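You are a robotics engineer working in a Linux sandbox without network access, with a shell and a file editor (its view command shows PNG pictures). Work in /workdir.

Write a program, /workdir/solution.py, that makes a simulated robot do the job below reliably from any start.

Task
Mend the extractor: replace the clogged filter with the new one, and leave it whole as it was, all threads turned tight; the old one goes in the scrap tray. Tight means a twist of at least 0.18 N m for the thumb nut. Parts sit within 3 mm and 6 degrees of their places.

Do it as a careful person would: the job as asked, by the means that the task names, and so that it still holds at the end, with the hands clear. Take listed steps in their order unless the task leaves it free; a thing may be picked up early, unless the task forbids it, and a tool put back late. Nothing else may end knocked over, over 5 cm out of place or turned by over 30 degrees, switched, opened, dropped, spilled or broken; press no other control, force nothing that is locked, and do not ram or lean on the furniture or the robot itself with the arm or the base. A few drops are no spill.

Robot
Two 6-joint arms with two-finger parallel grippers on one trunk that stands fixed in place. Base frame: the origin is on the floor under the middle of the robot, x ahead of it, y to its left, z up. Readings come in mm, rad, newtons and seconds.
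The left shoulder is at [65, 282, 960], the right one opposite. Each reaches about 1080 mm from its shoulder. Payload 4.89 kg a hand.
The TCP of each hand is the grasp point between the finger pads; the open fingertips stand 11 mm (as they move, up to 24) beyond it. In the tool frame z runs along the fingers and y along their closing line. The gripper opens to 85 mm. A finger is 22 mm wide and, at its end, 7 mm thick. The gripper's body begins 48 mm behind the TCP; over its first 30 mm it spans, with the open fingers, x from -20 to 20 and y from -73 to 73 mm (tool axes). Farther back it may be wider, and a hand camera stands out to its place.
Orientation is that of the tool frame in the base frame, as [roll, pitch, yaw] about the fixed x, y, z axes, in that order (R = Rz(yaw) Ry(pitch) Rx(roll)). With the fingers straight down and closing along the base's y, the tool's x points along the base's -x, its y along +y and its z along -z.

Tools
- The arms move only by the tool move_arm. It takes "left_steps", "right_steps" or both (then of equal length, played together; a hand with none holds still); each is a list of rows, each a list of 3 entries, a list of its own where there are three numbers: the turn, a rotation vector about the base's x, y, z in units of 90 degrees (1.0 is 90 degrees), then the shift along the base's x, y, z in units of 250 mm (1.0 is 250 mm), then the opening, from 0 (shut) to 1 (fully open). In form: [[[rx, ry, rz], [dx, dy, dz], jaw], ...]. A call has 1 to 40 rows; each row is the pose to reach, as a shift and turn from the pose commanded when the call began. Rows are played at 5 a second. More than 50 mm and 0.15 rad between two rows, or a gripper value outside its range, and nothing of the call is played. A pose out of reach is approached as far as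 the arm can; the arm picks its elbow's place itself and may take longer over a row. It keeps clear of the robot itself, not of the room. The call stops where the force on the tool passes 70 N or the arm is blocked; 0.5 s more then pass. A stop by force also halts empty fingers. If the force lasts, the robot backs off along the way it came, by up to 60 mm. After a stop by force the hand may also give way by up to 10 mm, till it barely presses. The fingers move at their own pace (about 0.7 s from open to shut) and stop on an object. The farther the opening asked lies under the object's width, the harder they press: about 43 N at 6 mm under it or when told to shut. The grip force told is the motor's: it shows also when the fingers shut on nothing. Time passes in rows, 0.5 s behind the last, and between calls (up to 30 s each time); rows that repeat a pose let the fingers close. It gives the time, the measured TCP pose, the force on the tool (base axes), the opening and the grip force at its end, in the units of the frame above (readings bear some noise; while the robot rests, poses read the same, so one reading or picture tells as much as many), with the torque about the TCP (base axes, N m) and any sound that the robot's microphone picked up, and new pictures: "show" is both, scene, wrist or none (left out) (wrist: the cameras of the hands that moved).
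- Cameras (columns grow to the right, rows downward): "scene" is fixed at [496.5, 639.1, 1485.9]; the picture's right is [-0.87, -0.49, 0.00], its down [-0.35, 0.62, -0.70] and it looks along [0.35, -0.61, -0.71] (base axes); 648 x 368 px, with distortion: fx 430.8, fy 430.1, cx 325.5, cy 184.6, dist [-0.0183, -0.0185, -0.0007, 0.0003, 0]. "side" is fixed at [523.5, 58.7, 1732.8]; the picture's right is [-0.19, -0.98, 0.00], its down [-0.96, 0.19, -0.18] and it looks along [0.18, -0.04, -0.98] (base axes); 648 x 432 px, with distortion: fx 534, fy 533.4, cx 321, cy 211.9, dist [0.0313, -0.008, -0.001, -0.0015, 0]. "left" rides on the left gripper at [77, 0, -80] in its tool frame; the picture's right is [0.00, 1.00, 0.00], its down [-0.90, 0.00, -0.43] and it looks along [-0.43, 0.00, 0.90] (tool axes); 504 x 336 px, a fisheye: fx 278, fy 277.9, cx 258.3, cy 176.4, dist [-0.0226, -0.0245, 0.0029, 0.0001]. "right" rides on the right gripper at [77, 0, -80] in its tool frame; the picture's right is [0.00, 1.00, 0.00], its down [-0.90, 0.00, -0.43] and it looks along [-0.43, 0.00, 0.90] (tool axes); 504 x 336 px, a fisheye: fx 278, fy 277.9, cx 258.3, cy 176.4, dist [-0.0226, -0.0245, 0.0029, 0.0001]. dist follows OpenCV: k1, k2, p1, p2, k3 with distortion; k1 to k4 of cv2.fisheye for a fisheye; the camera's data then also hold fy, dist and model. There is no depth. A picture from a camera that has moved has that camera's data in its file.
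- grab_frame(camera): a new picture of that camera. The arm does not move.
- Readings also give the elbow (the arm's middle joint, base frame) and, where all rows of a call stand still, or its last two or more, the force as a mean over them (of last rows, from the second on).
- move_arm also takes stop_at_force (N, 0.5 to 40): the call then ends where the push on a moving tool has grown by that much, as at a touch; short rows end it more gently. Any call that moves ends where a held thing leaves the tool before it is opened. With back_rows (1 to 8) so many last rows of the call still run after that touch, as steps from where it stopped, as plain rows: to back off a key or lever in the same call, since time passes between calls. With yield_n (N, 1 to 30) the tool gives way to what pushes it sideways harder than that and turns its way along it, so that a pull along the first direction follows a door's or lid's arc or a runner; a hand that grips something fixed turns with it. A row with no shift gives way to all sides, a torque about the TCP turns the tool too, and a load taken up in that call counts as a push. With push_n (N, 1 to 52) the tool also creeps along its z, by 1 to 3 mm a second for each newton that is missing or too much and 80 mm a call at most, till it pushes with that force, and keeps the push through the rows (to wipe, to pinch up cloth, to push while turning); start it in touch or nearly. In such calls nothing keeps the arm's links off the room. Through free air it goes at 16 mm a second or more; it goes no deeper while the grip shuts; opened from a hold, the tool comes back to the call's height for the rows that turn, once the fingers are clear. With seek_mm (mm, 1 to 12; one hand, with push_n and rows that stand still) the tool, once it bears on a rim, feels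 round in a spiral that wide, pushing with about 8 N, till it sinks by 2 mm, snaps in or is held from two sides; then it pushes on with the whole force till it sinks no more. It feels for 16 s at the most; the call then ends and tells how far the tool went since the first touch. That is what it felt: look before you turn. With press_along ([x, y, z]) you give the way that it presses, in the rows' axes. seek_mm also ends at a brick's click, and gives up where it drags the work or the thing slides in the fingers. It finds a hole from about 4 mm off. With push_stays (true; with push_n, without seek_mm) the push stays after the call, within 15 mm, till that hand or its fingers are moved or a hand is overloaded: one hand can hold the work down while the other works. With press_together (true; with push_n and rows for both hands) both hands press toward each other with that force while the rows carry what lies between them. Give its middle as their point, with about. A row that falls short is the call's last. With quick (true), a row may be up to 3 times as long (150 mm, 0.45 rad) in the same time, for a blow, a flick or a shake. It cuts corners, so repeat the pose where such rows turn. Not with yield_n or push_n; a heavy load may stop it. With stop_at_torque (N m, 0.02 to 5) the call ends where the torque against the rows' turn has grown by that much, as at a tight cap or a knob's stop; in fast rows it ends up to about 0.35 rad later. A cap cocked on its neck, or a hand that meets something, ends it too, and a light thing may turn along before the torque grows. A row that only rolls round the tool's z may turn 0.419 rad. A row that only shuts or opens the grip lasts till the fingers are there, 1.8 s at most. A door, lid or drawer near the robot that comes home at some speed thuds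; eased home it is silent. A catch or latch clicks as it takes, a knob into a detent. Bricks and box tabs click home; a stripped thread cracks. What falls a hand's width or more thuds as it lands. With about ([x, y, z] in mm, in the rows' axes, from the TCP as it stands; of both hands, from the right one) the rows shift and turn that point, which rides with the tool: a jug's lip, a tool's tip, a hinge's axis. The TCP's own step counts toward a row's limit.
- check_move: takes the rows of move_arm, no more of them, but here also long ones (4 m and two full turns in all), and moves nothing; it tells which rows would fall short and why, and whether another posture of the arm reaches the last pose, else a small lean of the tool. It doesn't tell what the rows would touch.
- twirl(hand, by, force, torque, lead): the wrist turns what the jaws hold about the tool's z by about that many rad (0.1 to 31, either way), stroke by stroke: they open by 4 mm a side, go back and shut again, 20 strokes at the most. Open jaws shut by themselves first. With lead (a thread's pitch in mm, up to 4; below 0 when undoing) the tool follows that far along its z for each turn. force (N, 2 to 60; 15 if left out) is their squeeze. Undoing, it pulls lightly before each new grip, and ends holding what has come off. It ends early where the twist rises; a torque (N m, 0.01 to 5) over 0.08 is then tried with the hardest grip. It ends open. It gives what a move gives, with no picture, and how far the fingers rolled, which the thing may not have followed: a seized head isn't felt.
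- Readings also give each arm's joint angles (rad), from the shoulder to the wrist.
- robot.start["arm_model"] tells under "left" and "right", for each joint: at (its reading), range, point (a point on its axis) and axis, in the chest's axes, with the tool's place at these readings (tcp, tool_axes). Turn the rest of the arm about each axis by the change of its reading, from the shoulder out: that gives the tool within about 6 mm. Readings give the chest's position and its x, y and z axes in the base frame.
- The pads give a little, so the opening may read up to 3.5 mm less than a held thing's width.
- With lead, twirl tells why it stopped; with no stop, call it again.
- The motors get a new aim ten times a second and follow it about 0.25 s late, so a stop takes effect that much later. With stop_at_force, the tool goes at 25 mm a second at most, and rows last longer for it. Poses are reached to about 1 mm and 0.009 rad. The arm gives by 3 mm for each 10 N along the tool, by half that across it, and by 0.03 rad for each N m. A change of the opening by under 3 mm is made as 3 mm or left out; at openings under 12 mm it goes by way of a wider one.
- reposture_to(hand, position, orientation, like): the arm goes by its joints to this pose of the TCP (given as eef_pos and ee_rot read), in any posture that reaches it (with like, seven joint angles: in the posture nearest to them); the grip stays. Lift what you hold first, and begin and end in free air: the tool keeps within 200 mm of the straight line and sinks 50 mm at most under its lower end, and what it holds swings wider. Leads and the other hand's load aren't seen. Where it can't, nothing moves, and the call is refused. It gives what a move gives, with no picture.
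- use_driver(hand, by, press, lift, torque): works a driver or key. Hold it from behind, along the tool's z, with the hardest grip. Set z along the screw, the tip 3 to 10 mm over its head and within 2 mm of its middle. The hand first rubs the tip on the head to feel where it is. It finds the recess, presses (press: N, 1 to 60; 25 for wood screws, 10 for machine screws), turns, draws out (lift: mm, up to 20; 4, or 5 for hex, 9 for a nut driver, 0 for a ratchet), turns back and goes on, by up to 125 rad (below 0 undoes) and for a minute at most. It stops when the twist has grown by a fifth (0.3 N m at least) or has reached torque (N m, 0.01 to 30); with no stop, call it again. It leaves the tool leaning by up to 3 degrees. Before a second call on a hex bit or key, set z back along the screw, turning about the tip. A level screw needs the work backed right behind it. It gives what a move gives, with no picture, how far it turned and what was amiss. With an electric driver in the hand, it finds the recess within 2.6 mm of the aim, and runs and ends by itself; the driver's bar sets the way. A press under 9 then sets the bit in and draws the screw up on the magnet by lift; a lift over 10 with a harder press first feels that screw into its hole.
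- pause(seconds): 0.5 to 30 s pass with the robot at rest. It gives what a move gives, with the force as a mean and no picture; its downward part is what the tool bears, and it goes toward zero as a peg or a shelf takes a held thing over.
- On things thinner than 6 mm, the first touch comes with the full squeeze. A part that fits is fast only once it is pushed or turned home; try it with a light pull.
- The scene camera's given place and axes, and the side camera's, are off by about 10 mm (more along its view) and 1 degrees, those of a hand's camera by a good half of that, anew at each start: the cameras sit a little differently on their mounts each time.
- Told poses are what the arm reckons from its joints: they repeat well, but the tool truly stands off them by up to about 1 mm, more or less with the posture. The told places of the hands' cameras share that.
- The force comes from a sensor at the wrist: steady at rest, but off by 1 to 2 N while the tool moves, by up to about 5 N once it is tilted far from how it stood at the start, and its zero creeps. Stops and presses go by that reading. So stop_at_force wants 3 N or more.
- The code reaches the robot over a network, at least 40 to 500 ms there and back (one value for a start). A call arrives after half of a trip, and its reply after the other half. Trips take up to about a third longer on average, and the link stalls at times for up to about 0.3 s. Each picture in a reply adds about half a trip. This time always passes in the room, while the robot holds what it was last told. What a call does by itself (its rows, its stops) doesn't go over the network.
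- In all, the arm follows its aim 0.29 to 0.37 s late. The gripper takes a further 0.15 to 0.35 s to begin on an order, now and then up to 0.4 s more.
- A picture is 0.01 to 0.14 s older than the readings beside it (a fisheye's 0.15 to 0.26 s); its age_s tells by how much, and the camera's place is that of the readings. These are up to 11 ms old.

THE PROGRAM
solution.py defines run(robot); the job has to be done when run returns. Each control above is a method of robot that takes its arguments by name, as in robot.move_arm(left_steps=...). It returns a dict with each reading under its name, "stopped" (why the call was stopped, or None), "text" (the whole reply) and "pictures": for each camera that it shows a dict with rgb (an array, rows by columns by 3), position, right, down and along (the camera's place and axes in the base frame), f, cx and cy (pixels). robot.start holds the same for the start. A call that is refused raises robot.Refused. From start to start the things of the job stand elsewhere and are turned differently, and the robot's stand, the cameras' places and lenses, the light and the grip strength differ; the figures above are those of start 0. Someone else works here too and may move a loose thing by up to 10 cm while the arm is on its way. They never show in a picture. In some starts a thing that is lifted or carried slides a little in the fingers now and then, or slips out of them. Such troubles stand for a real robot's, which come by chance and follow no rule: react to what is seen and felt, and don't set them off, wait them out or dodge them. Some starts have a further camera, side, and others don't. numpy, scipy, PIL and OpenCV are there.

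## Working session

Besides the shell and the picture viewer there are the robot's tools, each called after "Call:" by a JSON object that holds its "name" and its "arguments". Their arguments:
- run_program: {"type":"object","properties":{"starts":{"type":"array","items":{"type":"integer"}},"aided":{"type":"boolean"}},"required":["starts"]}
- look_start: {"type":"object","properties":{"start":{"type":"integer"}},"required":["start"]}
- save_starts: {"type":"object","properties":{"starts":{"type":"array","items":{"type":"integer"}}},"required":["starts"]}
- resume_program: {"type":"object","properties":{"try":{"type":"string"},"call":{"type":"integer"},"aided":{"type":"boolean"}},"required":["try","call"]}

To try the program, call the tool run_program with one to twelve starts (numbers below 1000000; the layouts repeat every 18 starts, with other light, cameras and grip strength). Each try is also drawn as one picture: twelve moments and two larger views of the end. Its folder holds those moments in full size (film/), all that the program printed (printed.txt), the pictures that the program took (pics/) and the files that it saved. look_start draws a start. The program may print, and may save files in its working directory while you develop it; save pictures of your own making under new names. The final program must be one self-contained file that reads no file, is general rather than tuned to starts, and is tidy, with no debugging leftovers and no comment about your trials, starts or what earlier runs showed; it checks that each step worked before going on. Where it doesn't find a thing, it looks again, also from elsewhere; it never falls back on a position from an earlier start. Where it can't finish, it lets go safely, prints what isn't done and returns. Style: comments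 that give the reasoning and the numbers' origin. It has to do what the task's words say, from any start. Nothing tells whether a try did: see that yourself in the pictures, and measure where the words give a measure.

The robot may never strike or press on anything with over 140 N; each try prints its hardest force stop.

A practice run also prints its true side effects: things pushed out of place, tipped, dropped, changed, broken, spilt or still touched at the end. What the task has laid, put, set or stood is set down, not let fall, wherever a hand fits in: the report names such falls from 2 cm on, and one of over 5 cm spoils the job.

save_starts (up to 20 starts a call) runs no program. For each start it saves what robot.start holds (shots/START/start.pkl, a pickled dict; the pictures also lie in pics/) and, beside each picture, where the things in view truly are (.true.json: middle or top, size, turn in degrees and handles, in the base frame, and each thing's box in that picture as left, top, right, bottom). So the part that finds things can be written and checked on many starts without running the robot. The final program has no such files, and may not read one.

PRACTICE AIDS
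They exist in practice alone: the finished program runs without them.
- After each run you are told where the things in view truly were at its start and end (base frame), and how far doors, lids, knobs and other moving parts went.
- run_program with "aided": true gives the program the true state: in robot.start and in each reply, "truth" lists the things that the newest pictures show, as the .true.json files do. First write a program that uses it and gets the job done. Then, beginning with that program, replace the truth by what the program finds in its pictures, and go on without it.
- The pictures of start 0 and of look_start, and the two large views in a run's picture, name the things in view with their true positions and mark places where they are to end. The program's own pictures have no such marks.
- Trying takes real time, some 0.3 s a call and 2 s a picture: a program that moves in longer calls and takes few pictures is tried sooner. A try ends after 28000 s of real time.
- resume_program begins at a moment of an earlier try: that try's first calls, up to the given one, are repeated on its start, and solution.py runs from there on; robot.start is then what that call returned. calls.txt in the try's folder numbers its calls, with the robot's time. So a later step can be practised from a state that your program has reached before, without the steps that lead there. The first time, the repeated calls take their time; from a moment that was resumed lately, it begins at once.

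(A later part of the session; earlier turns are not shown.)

View /workdir/dev/g.png

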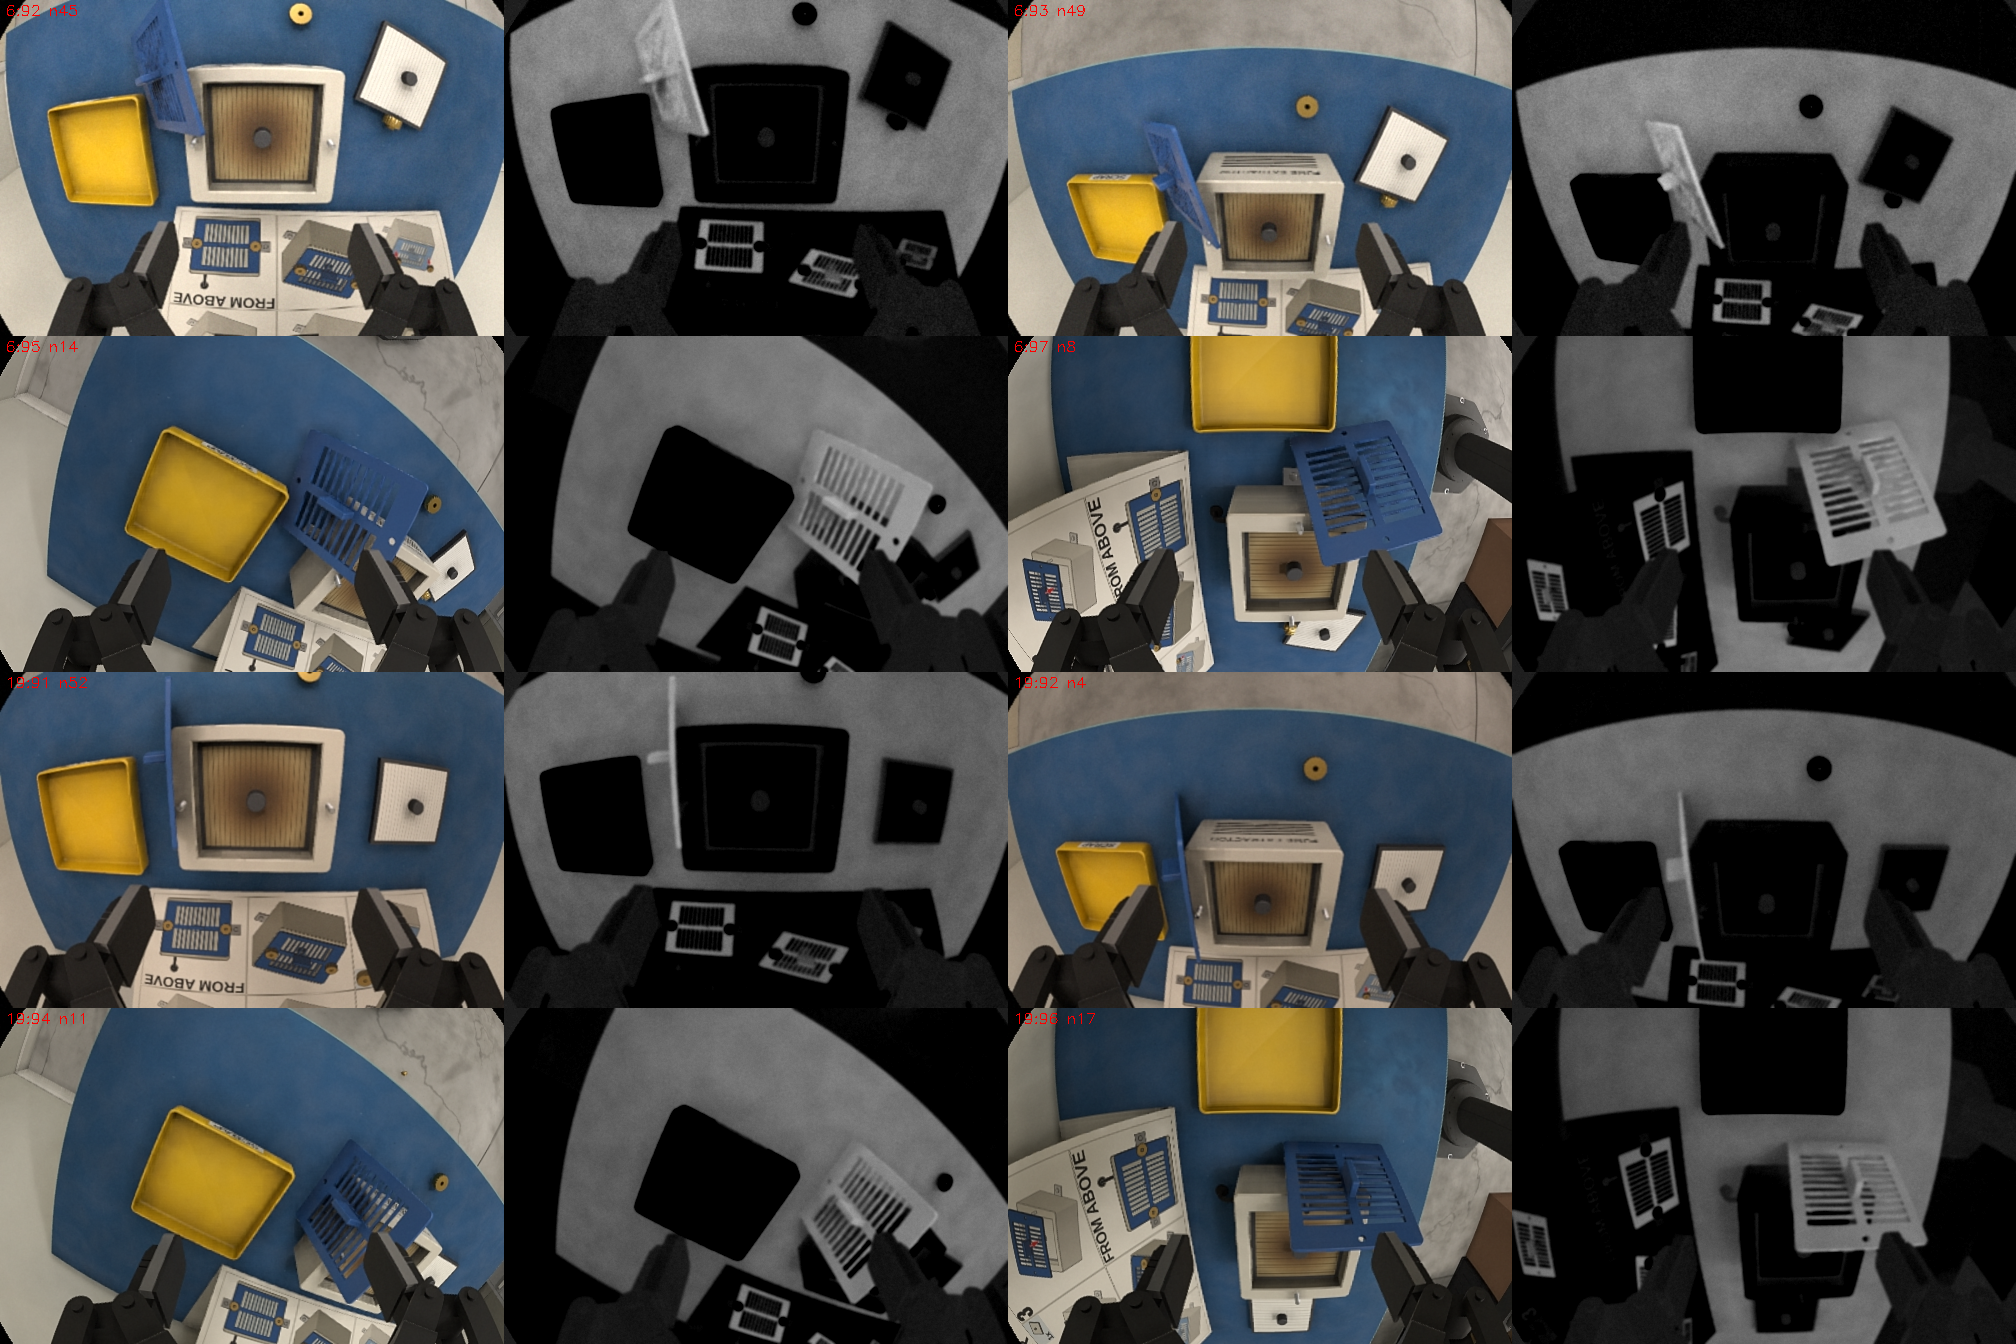

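```bash
cd /workdir && ls && ls dev && sed -n 1,420p dev/sol.py
```

```text
__pycache__
dev
pics
runs
shots
solution.py
start0
M0.pkl
__pycache__
base.py
cam.py
drop.py
exp_servo.py
g.png
grid.py
lst.py
m_left0.png
m_left1.png
m_right0.png
m_right1.png
m_scene0.png
m_scene1.png
m_side0.png
m_side1.png
mk.sh
mont.py
off.py
sol.py
sol_v1.py
sol_v2.py
sol_v3.py
sum.py
t1.py
t10.py
t11.py
t12.py
t13.py
t14.py
t15.py
t16.py
t17.py
t18.py
t19.py
t2.py
t20.py
t3.py
t4.py
t5.py
t6.py
t7.py
t8.py
t9.py
tail.py
vis.py
"""Replaces the clogged filter of a fume extractor.

The order is the leaflet's, backward and then forward: thumb nuts off, grille off, old
filter into the scrap tray, new filter in, grille on, thumb nuts on and tight.

The parts fit with about 1 mm to spare, while a hand camera may sit 10 mm off its told
place. So each hand first calibrates its camera on the extractor. From then on a part is
measured just before it is gripped and again in the fingers just before it is put down,
is lowered by touch, and is looked at once more after the fingers have let go.

Lengths are in mm, angles in degrees unless said otherwise, and poses are 4x4 matrices.
"""
import contextlib
import itertools

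import cv2
import numpy as np
from scipy.optimize import least_squares
from scipy.spatial.transform import Rotation

# The extractor. Heights count from its rim, on which the grille lies. The figures are
# measured in rectified close-ups and by touch.
HOUSING = np.array([75.0, 68.0])  # half its length and half its width
BENCH = -80.0
WELL_FLOOR = -30.0
GRILLE_TOP = 4.0
THREAD_START = 9.7      # where a nut's underside rests on the stud before it is turned
STUD_TIP = 16.0
STUD = 65.5             # from the middle to either stud
NUT_HOLD = 25.5         # from the TCP to the underside of a nut in the fingers
PITCH = 1.0             # of the M6 thread
TRAY_FLOOR = 4.0        # over the bench

USUAL_BENCH_Z = 740.0   # only the middle of the first search; the height is then measured
CLEARANCE = 30.0        # whatever travels passes 6 mm over the grille's handle
CLOSE = 160.0           # from this height the picture holds any part whole, clear of the fingers
TIGHT = 0.3             # N m: the 0.18 asked for, with room for the sensor's 0.03 error
TOUCH = 5.0             # N: safely over the 2 N that the sensor is off in motion


class Miss(Exception):
    """An attempt went wrong; looking and trying again may mend it."""


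# ------------------------------------------------------------------------------ poses

def pose(x=0.0, y=0.0, z=0.0, yaw=0.0):
    """A level pose."""
    c, s = np.cos(np.radians(yaw)), np.sin(np.radians(yaw))
    return np.array([[c, -s, 0, x], [s, c, 0, y], [0, 0, 1, z], [0, 0, 0, 1.0]])


def nudge(six):
    """The pose made of a shift and a rotation vector."""
    T = np.eye(4)
    T[:3, :3] = Rotation.from_rotvec(six[3:], degrees=True).as_matrix()
    T[:3, 3] = six[:3]
    return T


def difference(T, start):
    """The shift and the rotation vector, in base axes, that lead from start to T."""
    turn = Rotation.from_matrix(T[:3, :3] @ start[:3, :3].T).as_rotvec(degrees=True)
    return T[:3, 3] - start[:3, 3], turn


def between(T, other, share):
    """The pose so far along the way from T to the other."""
    shift, turn = difference(other, T)
    moved = nudge([0, 0, 0, *(share * turn)]) @ T
    moved[:3, 3] = T[:3, 3] + share * shift
    return moved


def fingers_down(x, y, z, yaw=0.0, lean=0.0):
    """A tool pose; lean swings the fingertips away from the side that the camera is on."""
    return pose(x, y, z, yaw) @ nudge([0, 0, 0, 0, -lean, 0]) @ np.diag([-1.0, 1, -1, 1])


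def raised(T, height):
    return pose(z=height) @ T


def inv(T):
    return np.linalg.inv(T)


def apply(T, points):
    return np.asarray(points, float) @ T[:3, :3].T + T[:3, 3]


def yaw_of(T):
    """Read off the y axis, which for a tool is the closing line and stays level."""
    return np.degrees(np.arctan2(-T[0, 1], T[1, 1]))


def tilt_of(T):
    return np.degrees(np.arccos(np.clip(T[2, 2], -1, 1)))


def wrap(angle, period):
    return (angle + period / 2) % period - period / 2


def apart(T, other):
    """The level distance between two poses."""
    return np.linalg.norm(T[:2, 3] - other[:2, 3])


def distance(T, other):
    return np.linalg.norm(T[:3, 3] - other[:3, 3])


def fingertip(gap):
    """How far the fingertips stand beyond the TCP: 24 shut, 22.2 at a gap of 40, 11 open."""
    return 24.0 - 13.0 * (max(gap, 0.0) / 85.0) ** 2.6


# ------------------------------------------------------------------------------ parts

def rectangle(x0, x1, y0, y1, sign=1, corner=3.0, step=2.5):
    """Edge points (x, y, nx, ny); the normals point outward, or inward for a sign of -1."""
    def along(a, b):
        return np.linspace(a + corner, b - corner, max(1, round((b - a - 2 * corner) / step) + 1))
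    return ([(x, y, 0, n * sign) for x in along(x0, x1) for y, n in ((y0, -1), (y1, 1))]
            + [(x, y, n * sign, 0) for y in along(y0, y1) for x, n in ((x0, -1), (x1, 1))])


def circle(radius, count, sign=1):
    angles = np.arange(count) * 2 * np.pi / count
    return [(radius * c, radius * s, c * sign, s * sign)
            for c, s in zip(np.cos(angles), np.sin(angles))]


def grille_edges():
    """A 150 x 124 plate; nine 3 mm bars and a 10 mm cross bar divide its 100 mm window."""
    bars = np.arange(-40.0, 41.0, 10.0)
    slots = zip([-50.0, *(bars + 1.5)], [*(bars - 1.5), 50.0])
    return (rectangle(-75, 75, -62, 62, corner=7, step=2)
            + [edge for x0, x1 in slots for y0, y1 in ((-50, -5), (5, 50))
               for edge in rectangle(x0, x1, y0, y1, -1, corner=2.5, step=5)])


class Part:
    """A thing known by the edges of a flat face. Its origin is the middle of its underside.

    top: that face's height.  mixes: blends of red, green and blue, in one of which the face
    outshines what borders it by at least contrast grey levels a pixel.  period: the turn
    after which it looks the same, 0 if it is round.  least: the lowest believable search
    score.  agree: the share of its edges that have to fit.  rough: how uneven they are.
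    wall: the depth of the side walls below the face, if they are of its colour.
    width, floor, height: the width of what is gripped, and the heights of its foot and top.
    half: half the length and width of the whole.
    tint: the range of (red - blue) / (red + blue) on the face.
    """

    def __init__(self, name, edges, top, mixes, contrast, period, least, half, agree=0.8,
                 rough=0.0, wall=0.0, width=0.0, floor=0.0, height=0.0, tint=(-1.0, 1.0)):
        edges = np.array(edges, float)
        self.points = np.column_stack([edges[:, :2], np.full(len(edges), top)])
        self.normals = np.column_stack([edges[:, 2:], np.zeros(len(edges))])
        self.radius = np.hypot(edges[:, 0], edges[:, 1]).max()
        self.name, self.top, self.mixes = name, top, np.array(mixes, np.float32)
        self.contrast, self.period, self.least, self.half = contrast, period, least, np.array(half)
        self.agree, self.rough, self.wall = agree, rough, wall
        self.width, self.floor, self.height, self.tint = width, floor, height, tint
        self.hull = np.array([*itertools.product((-half[0], half[0]), (-half[1], half[1]), (0, top)),
                              (0, 0, height)])

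    def alike(self, T):
        """The poses at which the part looks as it does at T."""
        return [T @ pose(yaw=turn) for turn in range(0, 360, self.period or 30)]

    def turns(self, spread=180.0):
        """Turns to try, 3 degrees apart: the worst misfit is then 2 mm at the part's rim."""
        spread = min(spread, self.period / 2)
        return np.arange(-spread, spread + 0.1, 3.0)


# Blue less green sets the grille off even from the blue bench. Seen at a slant, its handle
# and the nuts hide up to a quarter of its edges.
GRILLE = Part("grille", grille_edges(), 4.0, [(0, -1, 1)], 2.0, 180, 0.3, (75, 62), agree=0.65,
              wall=4.0, width=8.0, floor=4.0, height=24.0)
# Red less blue marks brass, and red alone brass that glares white. The rim is knurled.
NUT = Part("thumb nut", circle(12.7, 40) + circle(2.8, 12, -1), 15.0, [(1, 0, -1), (1, 0, 0)],
           4.0, 0, 0.6, (13, 13), agree=0.7, rough=0.6, width=26.0, height=15.0)
# A filter is known by the 100 mm medium in its dark frame: white if new, brown if clogged.
NEW_FILTER, OLD_FILTER = (
    Part(name, rectangle(-50, 50, -50, 50), 12.0, [(0.5, 0.5, 0)], 4.0, 90, 0.45, (55, 55),
         width=18.0, floor=12.0, height=27.0, tint=tint)
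    for name, tint in (("new filter", (-0.12, 0.15)), ("clogged filter", (0.15, 0.55))))
TRAY = Part("scrap tray", rectangle(-80, 80, -75, 75, corner=10), 28.0, [(1, 0, -1)], 8.0, 180,
            0.4, (80, 75), agree=0.55, rough=1.5, tint=(0.55, 1.0))


# --------------------------------------------------------------------------- pictures

class View:
    """A hand camera's picture, with the tool's pose and opening when it was taken."""

    def __init__(self, picture, tool, mount, gap):
        self.lens, self.tool, self.camera, self.gap = picture, tool, tool @ mount, gap
        self.rgb = picture["rgb"].astype(np.float32)
        # Blur acts on linear light and sharpening on grey levels; with an exponent between
        # the two, an edge's steepest point leans least toward either side.
        self.linear = 255 * (self.rgb / 255) ** 1.4

    def pixels(self, points, camera=None):
        """Where points of the base frame fall in the picture, by OpenCV's fisheye model."""
        camera = self.camera if camera is None else camera
        x, y, z = np.moveaxis(apply(inv(camera), points), -1, 0)
        radius = np.hypot(x, y) + 1e-9
        angle = np.minimum(np.arctan2(radius, z), 1.5)
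        scale = angle * np.polyval([*self.lens["dist"][::-1], 1.0], angle ** 2) / radius
        return np.stack([self.lens["f"] * x * scale + self.lens["cx"],
                         self.lens["fy"] * y * scale + self.lens["cy"]], -1)

    def shows(self, points):
        """Which points lie in the picture and not behind the hand's own fingers."""
        u, v = np.moveaxis(self.pixels(points), -1, 0)
        rows, columns = self.rgb.shape[:2]
        shown = (u > 3) & (u < columns - 4) & (v > 3) & (v < rows - 4)
        # The lens's image circle ends 55 degrees off its axis.
        shown &= np.hypot(u - self.lens["cx"], v - self.lens["cy"]) < 0.96 * self.lens["f"]
        eye = apply(inv(self.tool), self.camera[:3, 3])
        ray = apply(inv(self.tool), points) - eye
        for face in (12.0, 0.0, -12.0):  # slices through the 22 mm wide fingers
            along = (face - eye[0]) / np.minimum(ray[..., 0], -1e-6)
            out = np.abs(eye[1] + along * ray[..., 1]) - self.gap / 2
            back = fingertip(self.gap) + 2 - (eye[2] + along * ray[..., 2])
            thickness = 10 + 0.3 * back + np.maximum(0, back - 35)  # the links spread out
            shown &= ~((along < 1) & (back > 0) & (out > -2) & (out < thickness))
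        return shown


def sample(image, pixels):
    pixels = pixels.astype(np.float32)
    return cv2.remap(image, pixels[..., 0], pixels[..., 1], cv2.INTER_CUBIC,
                     borderMode=cv2.BORDER_REPLICATE)


def plane_grid(frame, half, step):
    """Points of a frame's xy plane; x runs down the rows and y along the columns."""
    xs, ys = (np.arange(-round(h / step), round(h / step) + 1) * step for h in half)
    x, y = np.meshgrid(xs, ys, indexing="ij")
    return apply(frame, np.stack([x, y, np.zeros_like(x)], -1))


def search(view, part, mix, frames, reach, turns, count=1):
    """The best separate matches for a part lying in the plane of any of the frames.

    The picture is flattened onto the plane of the part's face. A match's score is the share
    of the part's edges that meet a colour step of the right direction there, so neither
    the light's strength nor its colour matters.
    """
    step = 1.0 if reach < 40 or part.radius < 20 else 2.0  # mm a cell
    rim = int(part.radius / step) + 2
    half = (round(reach / step) + rim) * step
    image = view.rgb @ mix
    kernels = []
    for turn in turns:
        kernel = np.zeros((2 * rim + 1, 2 * rim + 1, 3), np.float32)
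        cells = np.round(apply(pose(yaw=turn), part.points)[:, :2] / step).astype(int) + rim
        weights = apply(pose(z=1, yaw=turn), part.normals) / len(cells)
        np.add.at(kernel, tuple(cells.T), weights)
        kernels.append((turn, kernel[..., :2].copy(), kernel[..., 2].copy()))
    matches = []
    for frame in frames:
        grid = plane_grid(frame @ pose(z=part.top), (half, half), step)
        shown = view.shows(grid).astype(np.float32)
        flat = cv2.GaussianBlur(sample(image, view.pixels(grid)), (0, 0), 1.0)
        slope = -np.stack(np.gradient(flat), -1)
        slope *= (shown / (np.linalg.norm(slope, axis=-1) + part.contrast / 2))[..., None]
        for turn, normals, presence in kernels:
            seen = cv2.matchTemplate(shown, presence, cv2.TM_CCORR)
            # The floor of 0.6 keeps a mostly hidden part from scoring well.
            scores = cv2.matchTemplate(slope, normals, cv2.TM_CCORR) / np.maximum(seen, 0.6)
            for _ in range(count):
                cell = np.unravel_index(scores.argmax(), scores.shape)
                x, y = (np.array(cell) - np.array(scores.shape) // 2) * step
                matches.append((scores[cell], frame @ pose(x, y, 0, turn)))
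                cv2.circle(scores, (int(cell[1]), int(cell[0])), rim, -1.0, -1)
    best = []
    for score, T in sorted(matches, key=lambda match: -match[0]):
        if score > part.least and all(apart(T, other) > part.radius for other in best):
            best.append(T)
    return best[:count]


def outlines(view, part, mix):
    """Rough poses at any tilt, from the corners of the picture's four-sided patches."""
    lens = view.lens
    matrix = np.array([[lens["f"], 0, lens["cx"]], [0, lens["fy"], lens["cy"]], [0, 0, 1]])
    x, y = np.abs(part.points[:, :2]).max(0)
    face = np.array([[x, y, 0], [x, -y, 0], [-x, -y, 0], [-x, y, 0]])
    image = cv2.GaussianBlur(view.rgb @ mix, (0, 0), 1.0)
    for threshold in np.linspace(image.max(), image.min(), 28)[2:-2]:
        for patch in cv2.findContours(np.uint8(image > threshold), cv2.RETR_LIST,
                                      cv2.CHAIN_APPROX_SIMPLE)[0]:
            if not 2000 < cv2.contourArea(patch) < 60000:  # pixels, from 350 to 150 mm away
                continue
            hull = cv2.convexHull(cv2.fisheye.undistortPoints(
                patch.astype(np.float32), matrix, np.array(lens["dist"])))
            if len(hull) < 5:
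                continue
            corners = cv2.approxPolyN(hull, 4).reshape(4, 2).astype(float)
            for first in range(part.period // 90):
                _, turns, shifts, errors = cv2.solvePnPGeneric(
                    face, np.roll(corners, first, 0), np.eye(3), None, flags=cv2.SOLVEPNP_IPPE)
                for turn, shift, error in zip(turns, shifts, errors):
                    if error * lens["f"] < 4:
                        T = view.camera @ nudge([*shift[:, 0], *np.degrees(turn[:, 0])])
                        yield T @ pose(z=-part.top)


class Edges:
    """The steepest colour steps within span mm of the edges of a part at pose T."""

    def __init__(self, view, part, mix, T, span):
        points, normals = apply(T, part.points), part.normals @ T[:3, :3].T
        # A side wall that faces the camera smears the step, so such edges are left out.
        sight = view.camera[:3, 3] - points
        smear = part.wall * np.sum(sight * normals, 1) / np.abs(sight @ T[:3, 2])
        use = (smear < 0.4) & view.shows(points + span * normals)
        use &= view.shows(points - span * normals)

        at = view.pixels(points)
        tangent = view.pixels(points + np.cross(T[:3, 2], normals)) - at
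        tangent /= np.linalg.norm(tangent, axis=1, keepdims=True) + 1e-9
        across = tangent[:, ::-1] * [1, -1]
        per_mm = np.sum((view.pixels(points + normals) - at) * across, 1)
        across *= np.sign(per_mm)[:, None]
        limit = np.clip(span * np.abs(per_mm), 1.5, 10.0)

        offsets = np.arange(-12.0, 12.1, 0.5)
        line = at[:, None] + offsets[:, None] * across[:, None]
        image = view.linear @ mix
        level = np.mean([sample(image, line + k * tangent[:, None]) for k in (-1, 0, 1)], 0)
        slope = (level[:, :-4] + level[:, 1:-3] - level[:, 3:-1] - level[:, 4:]) / 3
        offsets = offsets[2:-2]
        peak = np.where(np.abs(offsets) <= limit[:, None], slope, -np.inf).argmax(1)
        before, top, after = (slope[np.arange(len(at)), peak + k] for k in (-1, 0, 1))
        good = use & (top > part.contrast) & (top >= before) & (top >= after)
        # The vertex of the parabola through the three slopes around the peak.
        shift = offsets[peak] + 0.25 * (after - before) / np.maximum(2 * top - before - after, 1e-6)

        self.view, self.sought = view, max(use.sum(), 0.25 * len(use))
        self.points, self.found = part.points[good], (at + shift[:, None] * across)[good]
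        self.across = (across / np.maximum(1, part.rough * np.abs(per_mm))[:, None])[good]

    def errors(self, T, camera=None):
        """How far, in pixels, the steps lie from the edges of the part at pose T."""
        return np.sum((self.view.pixels(apply(T, self.points), camera) - self.found)
                      * self.across, 1)


def solve(residuals, start):
    """Least squares in which edges over half a pixel off count less and less."""
    return start + least_squares(lambda step: residuals(start + step), np.zeros(len(start)),
                                 loss="cauchy", f_scale=0.5, max_nfev=25).x


def refine(view, part, mix, start, slack):
    """Fits a part's pose to its edges, or gives None if too few of them then agree.

    slack tells how far each of the six freedoms is likely to be off. A seventh unknown is
    the glow, in pixels, by which bright faces look wider than they are.
    """
    scale, x, T = np.append(slack, 0.3), np.zeros(7), start
    for span in (3.0, 1.5, 1.0):
        edges = Edges(view, part, mix, T, span + part.rough)

        def residuals(x):
            *six, glow = x * scale
            return np.append(edges.errors(start @ nudge(six)) + glow, 0.3 * x)

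        x = solve(residuals, x)
        T = start @ nudge((x * scale)[:6])
    return T if np.sum(np.abs(edges.errors(T)) < 1) > part.agree * edges.sought else None


def tint(view, part, T):
    """How much redder than blue the part's face is, taken a little inside its edges."""
    points = apply(T, part.points * [0.85, 0.85, 1])
    red, _, blue = np.median(sample(view.rgb, view.pixels(points[view.shows(points)])[None])[0], 0)
    return (red - blue) / (red + blue + 1)


def verified(view, part, mix, guesses, slack=(5, 5, 5, 3, 3, 3)):
    """The fitted poses of those guesses whose edges and colour are the part's."""
    for guess in guesses:
        T = refine(view, part, mix, guess, slack)
        if T is not None and part.tint[0] < tint(view, part, T) < part.tint[1]:
            yield T


def detect(view, part, frames, reach, spread=180.0, count=1, slack=(5, 5, 5, 3, 3, 3)):
    """The poses, best first, at which the picture shows the part near the frames."""
    for mix in part.mixes:
        guesses = search(view, part, mix, frames, reach, part.turns(spread), count)
        yield from verified(view, part, mix, guesses, slack)


def along_pleats(view, T):
    """A filter's pose, turned by a quarter if need be, so that its pleats run along x."""
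    grid = plane_grid(T @ pose(z=NEW_FILTER.top), (44, 44), 0.5)
    medium = view.shows(grid) & (np.linalg.norm(grid - grid.mean((0, 1)), axis=-1) > 28)
    flat = cv2.GaussianBlur(sample(view.rgb[..., 1], view.pixels(grid)), (0, 0), 1.0)
    along_x, along_y = (np.abs(slope)[medium].mean() for slope in np.gradient(flat))
    return T if along_x < along_y else T @ pose(yaw=90)


# ---------------------------------------------------------------------------- one arm

# Corners of the fingertips, links, body and camera in the tool frame. All but the first
# include 6 mm of margin.
HAND_HULL = np.array([*itertools.product((-11, 11), (-25, 25), [24]),
                      *itertools.product((-15, 15), (-45, 0, 45), [-14]),
                      *itertools.product((-20, 20), (-73, -36, 0, 36, 73), [-42]),
                      *itertools.product((55, 105), (-30, 0, 30), [-49])], float)
```

```bash
cd /workdir && sed -n 420,800p dev/sol.py
```

```text
                      *itertools.product((55, 105), (-30, 0, 30), [-49])], float)


class Hand:
    """An arm with its gripper and camera."""

    def __init__(self, robot, name):
        self.robot, self.name, self.reading = robot, name, robot.start
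        self.side = 1 if name == "left" else -1
        self.shoulder = np.add(robot.start["arm_model"][name]["point"][0],
                               robot.start["chest position"])
        self.rest = fingers_down(560, 400 * self.side, 1060)  # out of the other arm's way
        self.aim, self.jaw = self.tool, 85.0  # the pose and the opening last commanded
        self.mount = np.eye(4)  # the camera in the tool frame, as specified
        self.mount[:3, :3] = np.array([[0, 1, 0], [-0.9026, 0, -0.4305], [-0.4305, 0, 0.9026]]).T
        self.mount[:3, 3] = 77, 0, -80
        self.rim = None   # the extractor's pose, as this arm reckons it; x runs along the studs
        self.part = None  # what is held
        self.hold = None  # and its pose in the tool frame

    @property
    def tool(self):
        T = np.eye(4)
        T[:3, :3] = Rotation.from_euler("xyz", self.reading[f"{self.name}_ee_rot"]).as_matrix()
        T[:3, 3] = self.reading[f"{self.name}_eef_pos"]
        return T

    @property
    def gap(self):
        return self.reading[f"{self.name}_finger_gap"]

    def posture(self, T):
        """For a tool pose: the reach left over, the arm's bearing and the last joint's roll.

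        From the arm model: the wrist is 242 behind the TCP, 134 to the inside of the arm's
        plane and 100 beyond the end of the 425 + 392 long arm.
        """
        wrist = apply(T, [0, 0, -242]) - self.shoulder
        bearing = (np.arctan2(wrist[1], wrist[0])
                   + self.side * np.arcsin(134 / max(np.hypot(wrist[0], wrist[1]), 134)))
        normal = np.array([-np.sin(bearing), np.cos(bearing), 0])
        outward = np.cross(T[:3, 2], normal)
        end = wrist - normal * (wrist @ normal) - 100 * outward / np.linalg.norm(outward)
        roll = np.arctan2(-T[:3, 1] @ outward, -T[:3, 0] @ outward)
        return 817 - np.linalg.norm(end), np.degrees(bearing), np.degrees(roll)

    def reaches(self, T):
        """With 6 mm to spare for corrections, and 15 degrees short of the roll's stop."""
        spare, _, roll = self.posture(T)
        return spare > 6 and abs(roll) < 160

    def within_reach(self, T, ahead):
        """The pose, swung toward the shoulder until it is in easy reach.

        It swings about the point so far beyond the TCP, which thus stays in the picture.
        """
        pivot = pose(*apply(T, [0, 0, ahead]))
        axis = np.cross([0, 0, 1], self.shoulder - pivot[:3, 3])
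        axis /= np.linalg.norm(axis)
        for angle in range(0, 31, 2):
            swung = pivot @ nudge([0, 0, 0, *(angle * axis)]) @ inv(pivot) @ T
            swung[2, 3] = T[2, 3]
            if self.posture(swung)[0] > 15:
                return swung
        return self.drawn_in(swung)

    def drawn_in(self, T):
        """The pose, shifted toward the shoulder until it is in reach."""
        while self.posture(T)[0] < 6:
            inward = self.shoulder[:2] - T[:2, 3]
            T = pose(*(5 * inward / np.linalg.norm(inward))) @ T
        return T

    def play(self, poses, touch=None):
        """One move_arm call through the poses; tells whether a touch ended it."""
        rows = []
        for T in poses:
            shift, turn = difference(T, self.aim)
            rows.append([(turn / 90).tolist(), (shift / 250).tolist(), self.jaw / 85])
        options = {"stop_at_force": touch} if touch else {}
        self.reading = self.robot.move_arm(**{f"{self.name}_steps": rows}, **options)
        stop = self.reading["stopped"]
        # Rows count from the commanded pose, which the robot doesn't tell. The joints stick
        # about 0.3 mm off it, so the reckoning is only drawn part of the way to each reading.
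        off = distance(self.tool, poses[-1])
        self.aim = between(poses[-1], self.tool, 1.0 if stop or off > 3 else 0.3)
        if self.part and self.gap < self.part.width - 4.5:  # the pads give by 3.5 at most
            name, self.part = self.part.name, None
            raise Miss(f"the {name} slipped out of the fingers")
        if (stop and not touch) or (off > 6 and not stop):
            raise Miss(f"the {self.name} arm fell short: {stop or 'out of reach'}")
        return bool(stop)

    def move(self, target, speed=40.0, touch=None):
        """Straight to a pose at speed mm a row; tells whether a touch of so many N ended it."""
        start = self.aim
        # The turn about the vertical goes the way round that avoids the roll's stop.
        swing = sum(self.posture(target)[1:]) - sum(self.posture(start)[1:])
        shift = target[:3, 3] - start[:3, 3]
        _, tilt = difference(pose(yaw=-swing) @ target, start)
        count = int(max(np.linalg.norm(shift) / speed, (abs(swing) + np.linalg.norm(tilt)) / 8)) + 1
        poses = []
        for share in np.arange(1, count + 1) / count:
            T = pose(yaw=swing * share) @ nudge([0, 0, 0, *(tilt * share)]) @ start
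            T[:3, 3] = start[:3, 3] + shift * share
            poses.append(T)
        poses.append(target)  # one row at rest, for the arm follows 0.3 s late
        size = 40 if abs(swing) < 140 else 18  # a rotation vector can't pass half a turn
        return any(self.play(poses[first:first + size], touch)
                   for first in range(0, len(poses), size))

    def lower(self, target, speed=5.0):
        """A move that should meet nothing, but is close to things."""
        if self.move(target, speed, TOUCH):
            raise Miss(f"the {self.name} hand met something in its way")

    def lifted(self, T, level):
        """The pose, raised until neither the hand nor what it holds hangs below the level."""
        hull = np.vstack([HAND_HULL, apply(self.hold, self.part.hull)]) if self.part else HAND_HULL
        return self.drawn_in(raised(T, max(0.0, level - apply(T, hull)[:, 2].min())))

    def rise(self, level):
        if self.lifted(self.aim, level)[2, 3] > self.aim[2, 3] + 3:
            self.move(self.lifted(self.aim, level), 15.0)

    def travel(self, target, level):
        """Up to the level and across to the target, or to over it if it lies lower."""
        self.rise(level)
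        self.move(self.lifted(target, level), 25.0 if self.part else 40.0)

    def set_jaw(self, opening):
        self.jaw = opening
        self.play([self.aim] * 3)

    def let_go(self):
        opening, self.part = self.part.width + 14, None
        self.set_jaw(opening)

    def twirl(self, by, force, torque):
        """Turns a nut by up to so many rad; gives why it stopped, or an empty text."""
        self.reading = self.robot.twirl(hand=self.name, by=by, force=force, torque=torque,
                                        lead=float(np.sign(by)) * PITCH)
        self.aim, self.jaw = self.tool, self.gap
        return self.reading["stopped"] or ""

    def look(self):
        picture = self.robot.grab_frame(camera=self.name)["pictures"][self.name]
        return View(picture, self.tool, self.mount, self.gap)

    def check_hold(self):
        """Measures anew how the part sits in the fingers.

        The pads fix it along their closing line and nearly so in roll. It can slide along
        them and swing about that line.
        """
        view, part = self.look(), self.part
        for swings in ([0], [-5, 5, -10, 10, -16, 16, -24, 24]):
            pivot = pose(z=fingertip(0) - 7)  # the middle of the pads' contact
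            frames = [view.tool @ pivot @ nudge([0, 0, slide, 0, swing, 0]) @ inv(pivot) @ self.hold
                      for swing in swings for slide in (-3, 0, 3, 6, 9)]
            for T in detect(view, part, frames, 12, spread=12, slack=(3, 3, 3, 2, 2, 3)):
                self.hold = inv(view.tool) @ T
                return
        raise Miss(f"the {part.name} isn't to be seen in the fingers")


# ---------------------------------------------------------------------------- the job

# Offsets (x, y, height, turn) for a part that catches on an edge; the fits take about 1 mm.
FEEL_AROUND = ([(0, 0, 0, 0)] * 2
               + [(0.9 * x, 0.9 * y, 0, 0) for x, y in ((1, 0), (-1, 0), (0, 1), (0, -1))]
               + [(0, 0, 0, 0.7), (0, 0, 0, -0.7)]
               + [(x, y, 0, 0) for x, y in itertools.product((1.1, -1.1), repeat=2)])


class Job:
    def __init__(self, robot):
        self.troubles = (Miss, robot.Refused)
        self.hands = [Hand(robot, "left"), Hand(robot, "right")]
        self.rim = pose(z=USUAL_BENCH_Z - BENCH)
        self.places = {}   # where each part was last seen or put,
        self.homes = {}    # and where it can be put aside; of the nuts, the one in work
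        self.nuts = {}     # where the nuts not in work are, by the end that they belong to
        self.blocked = []  # tool poses on the way to which the fingers met something
        self.pleats = 0.0  # their direction in the old filter, from the line of the studs

    @property
    def level(self):
        return self.rim[2, 3] + CLEARANCE

    @property
    def bench(self):
        return self.rim[2, 3] + BENCH

    # ---- moving about

    def retire(self, hand):
        if distance(hand.tool, hand.rest) > 20:
            hand.travel(hand.rest, self.level)

    def go(self, hand, target, level=-np.inf):
        """Takes one hand somewhere, after sending the other out of its way."""
        for other in self.hands:
            if other is not hand:
                self.retire(other)
        hand.travel(target, max(level, self.level))

    def handiest(self, T):
        """The hand with the most reach to spare over a place."""
        return max(self.hands, key=lambda hand: hand.posture(fingers_down(*T[:3, 3]))[0])

    def look_from(self, hand, over, height, yaw=0.0):
        """A picture with the fingers wide open and the TCP so high over a place."""
        hand.jaw = 85.0
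        self.go(hand, hand.within_reach(raised(fingers_down(*over[:3, 3], yaw), height), height))
        return hand.look()

    def clear(self, tool):
        """Whether the hand at that pose keeps off the housing's walls and the bench."""
        hull = apply(inv(self.rim) @ tool, HAND_HULL)
        out = np.abs(hull[:, :2])
        over_wall = np.all(out < HOUSING + 6, 1) & np.any(out > 50, 1)
        return np.all(hull[:, 2] > np.where(over_wall, 0.0, BENCH - 4))

    # ---- finding the extractor

    def find_extractor(self):
        """Two nuts with the grille between them; their spacing in the picture gives the height."""
        plane = USUAL_BENCH_Z - BENCH + GRILLE_TOP
        for x, y in ((720, 0), (720, 220), (720, -220), (600, 0), (820, 120), (820, -120)):
            over = pose(x, y, plane)
            view = self.look_from(self.handiest(over), over, 180)
            eye = view.camera[:3, 3]
            nuts = [nut for mix in NUT.mixes
                    for nut in search(view, NUT, mix, [over @ pose(80)], 330, [0], count=10)]
            for pair in itertools.combinations(nuts, 2):
                a, b = (apply(nut, [0, 0, NUT.top]) for nut in pair)
                scale = 2 * STUD / max(np.linalg.norm(a - b), 1.0)
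                if not 0.7 < scale < 1.3:
                    continue
                middle = eye + scale * ((a + b) / 2 - eye) - [0, 0, NUT.top + GRILLE_TOP]
                guess = pose(*middle, np.degrees(np.arctan2(*(a - b)[1::-1])) % 180)
                for T in detect(view, GRILLE, [raised(guess, h) for h in (-6, 0, 6)], 8, spread=3):
                    self.rim = pose(*T[:3, 3], yaw_of(T))
                    self.feel_grille(self.handiest(self.rim))
                    return
        raise Miss("the extractor isn't to be seen")

    def feel_grille(self, hand):
        """Finds the rim's true height by a touch of the fingertips on the grille."""
        hand.jaw = 64.0  # 14 mm clear of the handle, and as much of the nuts
        top = fingers_down(*self.rim[:3, 3], yaw_of(self.rim) - 90)
        top = raised(top, GRILLE_TOP + fingertip(hand.jaw))
        self.go(hand, raised(top, 45))
        hand.lower(raised(top, 22))  # the uncalibrated camera may be 15 mm out
        if not hand.move(raised(top, -22), 1.0, TOUCH):
            raise Miss("the fingers didn't feel the grille")
        self.rim[2, 3] = hand.tool[2, 3] - fingertip(hand.gap) - GRILLE_TOP

    def calibrate(self, hand):
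        """Fits the camera's mount and the extractor's pose to several views of the grille.

        Rolling the tool reveals the camera's place across the tool's axis, and shifting it
        the camera's own roll. Its place along that axis follows from the grille's height.
        """
        sights = []
        for x, y, height, yaw in ((0, 0, 130, 0), (0, 65, 70, -85), (0, 65, 70, 0), (40, 0, 70, 0),
                                  (0, -65, 70, 0), (0, -65, 70, 85)):
            view = self.look_from(hand, pose(x, y) @ self.rim, height, yaw)
            frames = [raised(self.rim, h) for h in range(-21, 22, 3)]
            sights += [Edges(view, GRILLE, GRILLE.mixes[0], T, 1.0)
                       for T in detect(view, GRILLE, frames, 25, spread=3)]
        if len(sights) < 5:
            raise Miss(f"the {hand.name} camera saw the grille in only {len(sights)} views")

        def unpack(x):
            return hand.mount @ nudge(x[:6]), self.rim @ pose(x[6], x[7], 0, x[8])

        def residuals(x):  # x[9] is the glow; the mount is told to about 8 mm and 1 degree
            mount, rim = unpack(x)
            return np.concatenate([edges.errors(rim, edges.view.tool @ mount) + x[9]
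                                   for edges in sights] + [x[:6] / [8, 8, 8, 1, 1, 1]])

        x = solve(residuals, least_squares(residuals, np.zeros(10)).x)
        if np.median(np.abs(residuals(x))) > 0.6:  # pixels; a sound fit leaves about 0.2
            raise Miss(f"the {hand.name} camera's views don't agree")
        hand.mount, hand.rim = unpack(x)
        self.rim = hand.rim
        self.nuts = {end: self.stud(end) for end in (1, -1)}

    # ---- finding loose parts and room for them

    def sightings(self, view, part, near, reach):
        """The poses at which the view shows a loose part: level ones first, then any."""
        def level_at(*heights):
            frames = [pose(*near[:2, 3], height, yaw_of(near)) for height in heights]
            return detect(view, part, frames, reach, count=5 if part is NUT else 2)

        found = [level_at(near[2, 3], self.bench)]
        if part is not TRAY:  # a part that has slipped may lie on anything and at any tilt
            if part is not NUT:
                mix = part.mixes[0]
                found.append(verified(view, part, mix, outlines(view, part, mix)))
            found.append(level_at(*(self.bench + np.arange(10, 101, 10))))
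        told = list(self.nuts.values()) if part is NUT else []
        for T in itertools.chain(*found):
            # What seems to lie beyond the extractor is a picture on the leaflet.
            x, _, z = T[:3, 3] - self.rim[:3, 3]
            if (x < 120 and BENCH - 15 < z < 60 and tilt_of(T) < 75 and apart(T, near) < 1.5 * reach
                    and all(apart(T, other) > 15 for other in told)):
                told.append(T)
                yield T

    def in_well(self, T):
        return distance(T, raised(self.rim, WELL_FLOOR)) < 4

    def find(self, part):
        """Looks for a part where it was last, then all over the bench from several sides.

        What is seen from afar counts only once it has been seen from right above, too.
        """
        spots = [(pose(x, y, BENCH) @ self.rim, 230, yaw) for x, y, yaw in (
            (-110, 0, 0), (-60, 200, -30), (-60, -200, 30), (30, 120, -90), (30, -120, 90),
            (-60, 330, 0), (-60, -330, 0))]
        if part in self.places:
            spots.insert(0, (self.places[part], CLOSE, 0))
        for over, height, yaw in spots:
            view = self.look_from(self.handiest(over), over, height, yaw)
            for T in self.sightings(view, part, over, 1.3 * height):
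                if height > CLOSE or distance(T, over) > 20:
                    view = self.look_from(self.handiest(T), T, CLOSE, yaw)
                    T = next(self.sightings(view, part, T, 25), None)
                if T is not None:
                    self.places[part] = T
                    return T, view
        raise Miss(f"the {part.name} isn't to be seen")

    def find_room(self, hand, stud=None):
        """Chooses bare bench for the grille and, beside that, for the nut of a stud."""
        view = self.look_from(hand, pose(-130) @ self.rim, 200)
        step = 3.0
        grid = plane_grid(self.rim @ pose(z=BENCH), (420, 260), step)
        red, _, blue = np.moveaxis(sample(cv2.blur(view.rgb, (3, 3)), view.pixels(grid)), -1, 0)
        bare = view.shows(grid) & (blue - red > 0.17 * (blue + red))  # grey gives under 0.05
        # The grille is blue too: rule out what is seen through the plane of its top.
        eye = view.camera[:3, 3]
        through = eye + (grid - eye) * (eye[2] - self.rim[2, 3]) / (eye[2] - self.bench)
        bare &= np.any(np.abs(apply(inv(self.rim), through)[..., :2]) > HOUSING + 5, -1)
        bare = bare.astype(np.uint8)

        def allot(part, half, margin, near, usable):
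            """The nearest usable place of that half size, with up to margin mm around it."""
            size = 2 * np.ceil(np.array(half) / step).astype(int) + 1
            fits = cv2.erode(bare, np.ones(size, np.uint8), borderValue=0)
            spare = cv2.distanceTransform(fits, cv2.DIST_L2, 3) * step
            cost = np.linalg.norm(grid - near[:3, 3], axis=-1) - 12 * np.minimum(spare, margin)
            for i, j in np.argwhere(fits)[np.argsort(cost[fits > 0])][::5]:
                place = pose(*grid[i, j], yaw_of(self.rim))
                if usable(place):
                    di, dj = size // 2 + 3
                    bare[max(i - di, 0):i + di + 1, max(j - dj, 0):j + dj + 1] = 0
                    self.homes[part] = place
                    break
            if part not in self.homes:
                raise Miss(f"there is no room for the {part.name} on the bench")

        def upright(place):
            tool = fingers_down(*place[:2, 3], self.bench + NUT_HOLD)
            return self.clear(tool) and hand.reaches(raised(tool, CLEARANCE - BENCH))

        allot(GRILLE, GRILLE.half + 3, 14, self.rim, lambda T: self.plan(GRILLE, self.rim, [T]))
        if stud is not None:  # the room of the open fingers, well away from the bench's edge
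            allot(NUT, (32, 32), 30, stud, upright)

    # ---- gripping, carrying and putting down

    def plan(self, part, start, goals):
        """The easiest (hand, grip, goal) that takes a part from start to one of the goals.

        A grip is the tool's pose in the part's frame; leaning it adds reach and keeps the
        gripper's body off the housing. The grille's handle is flat; the others are round.
```

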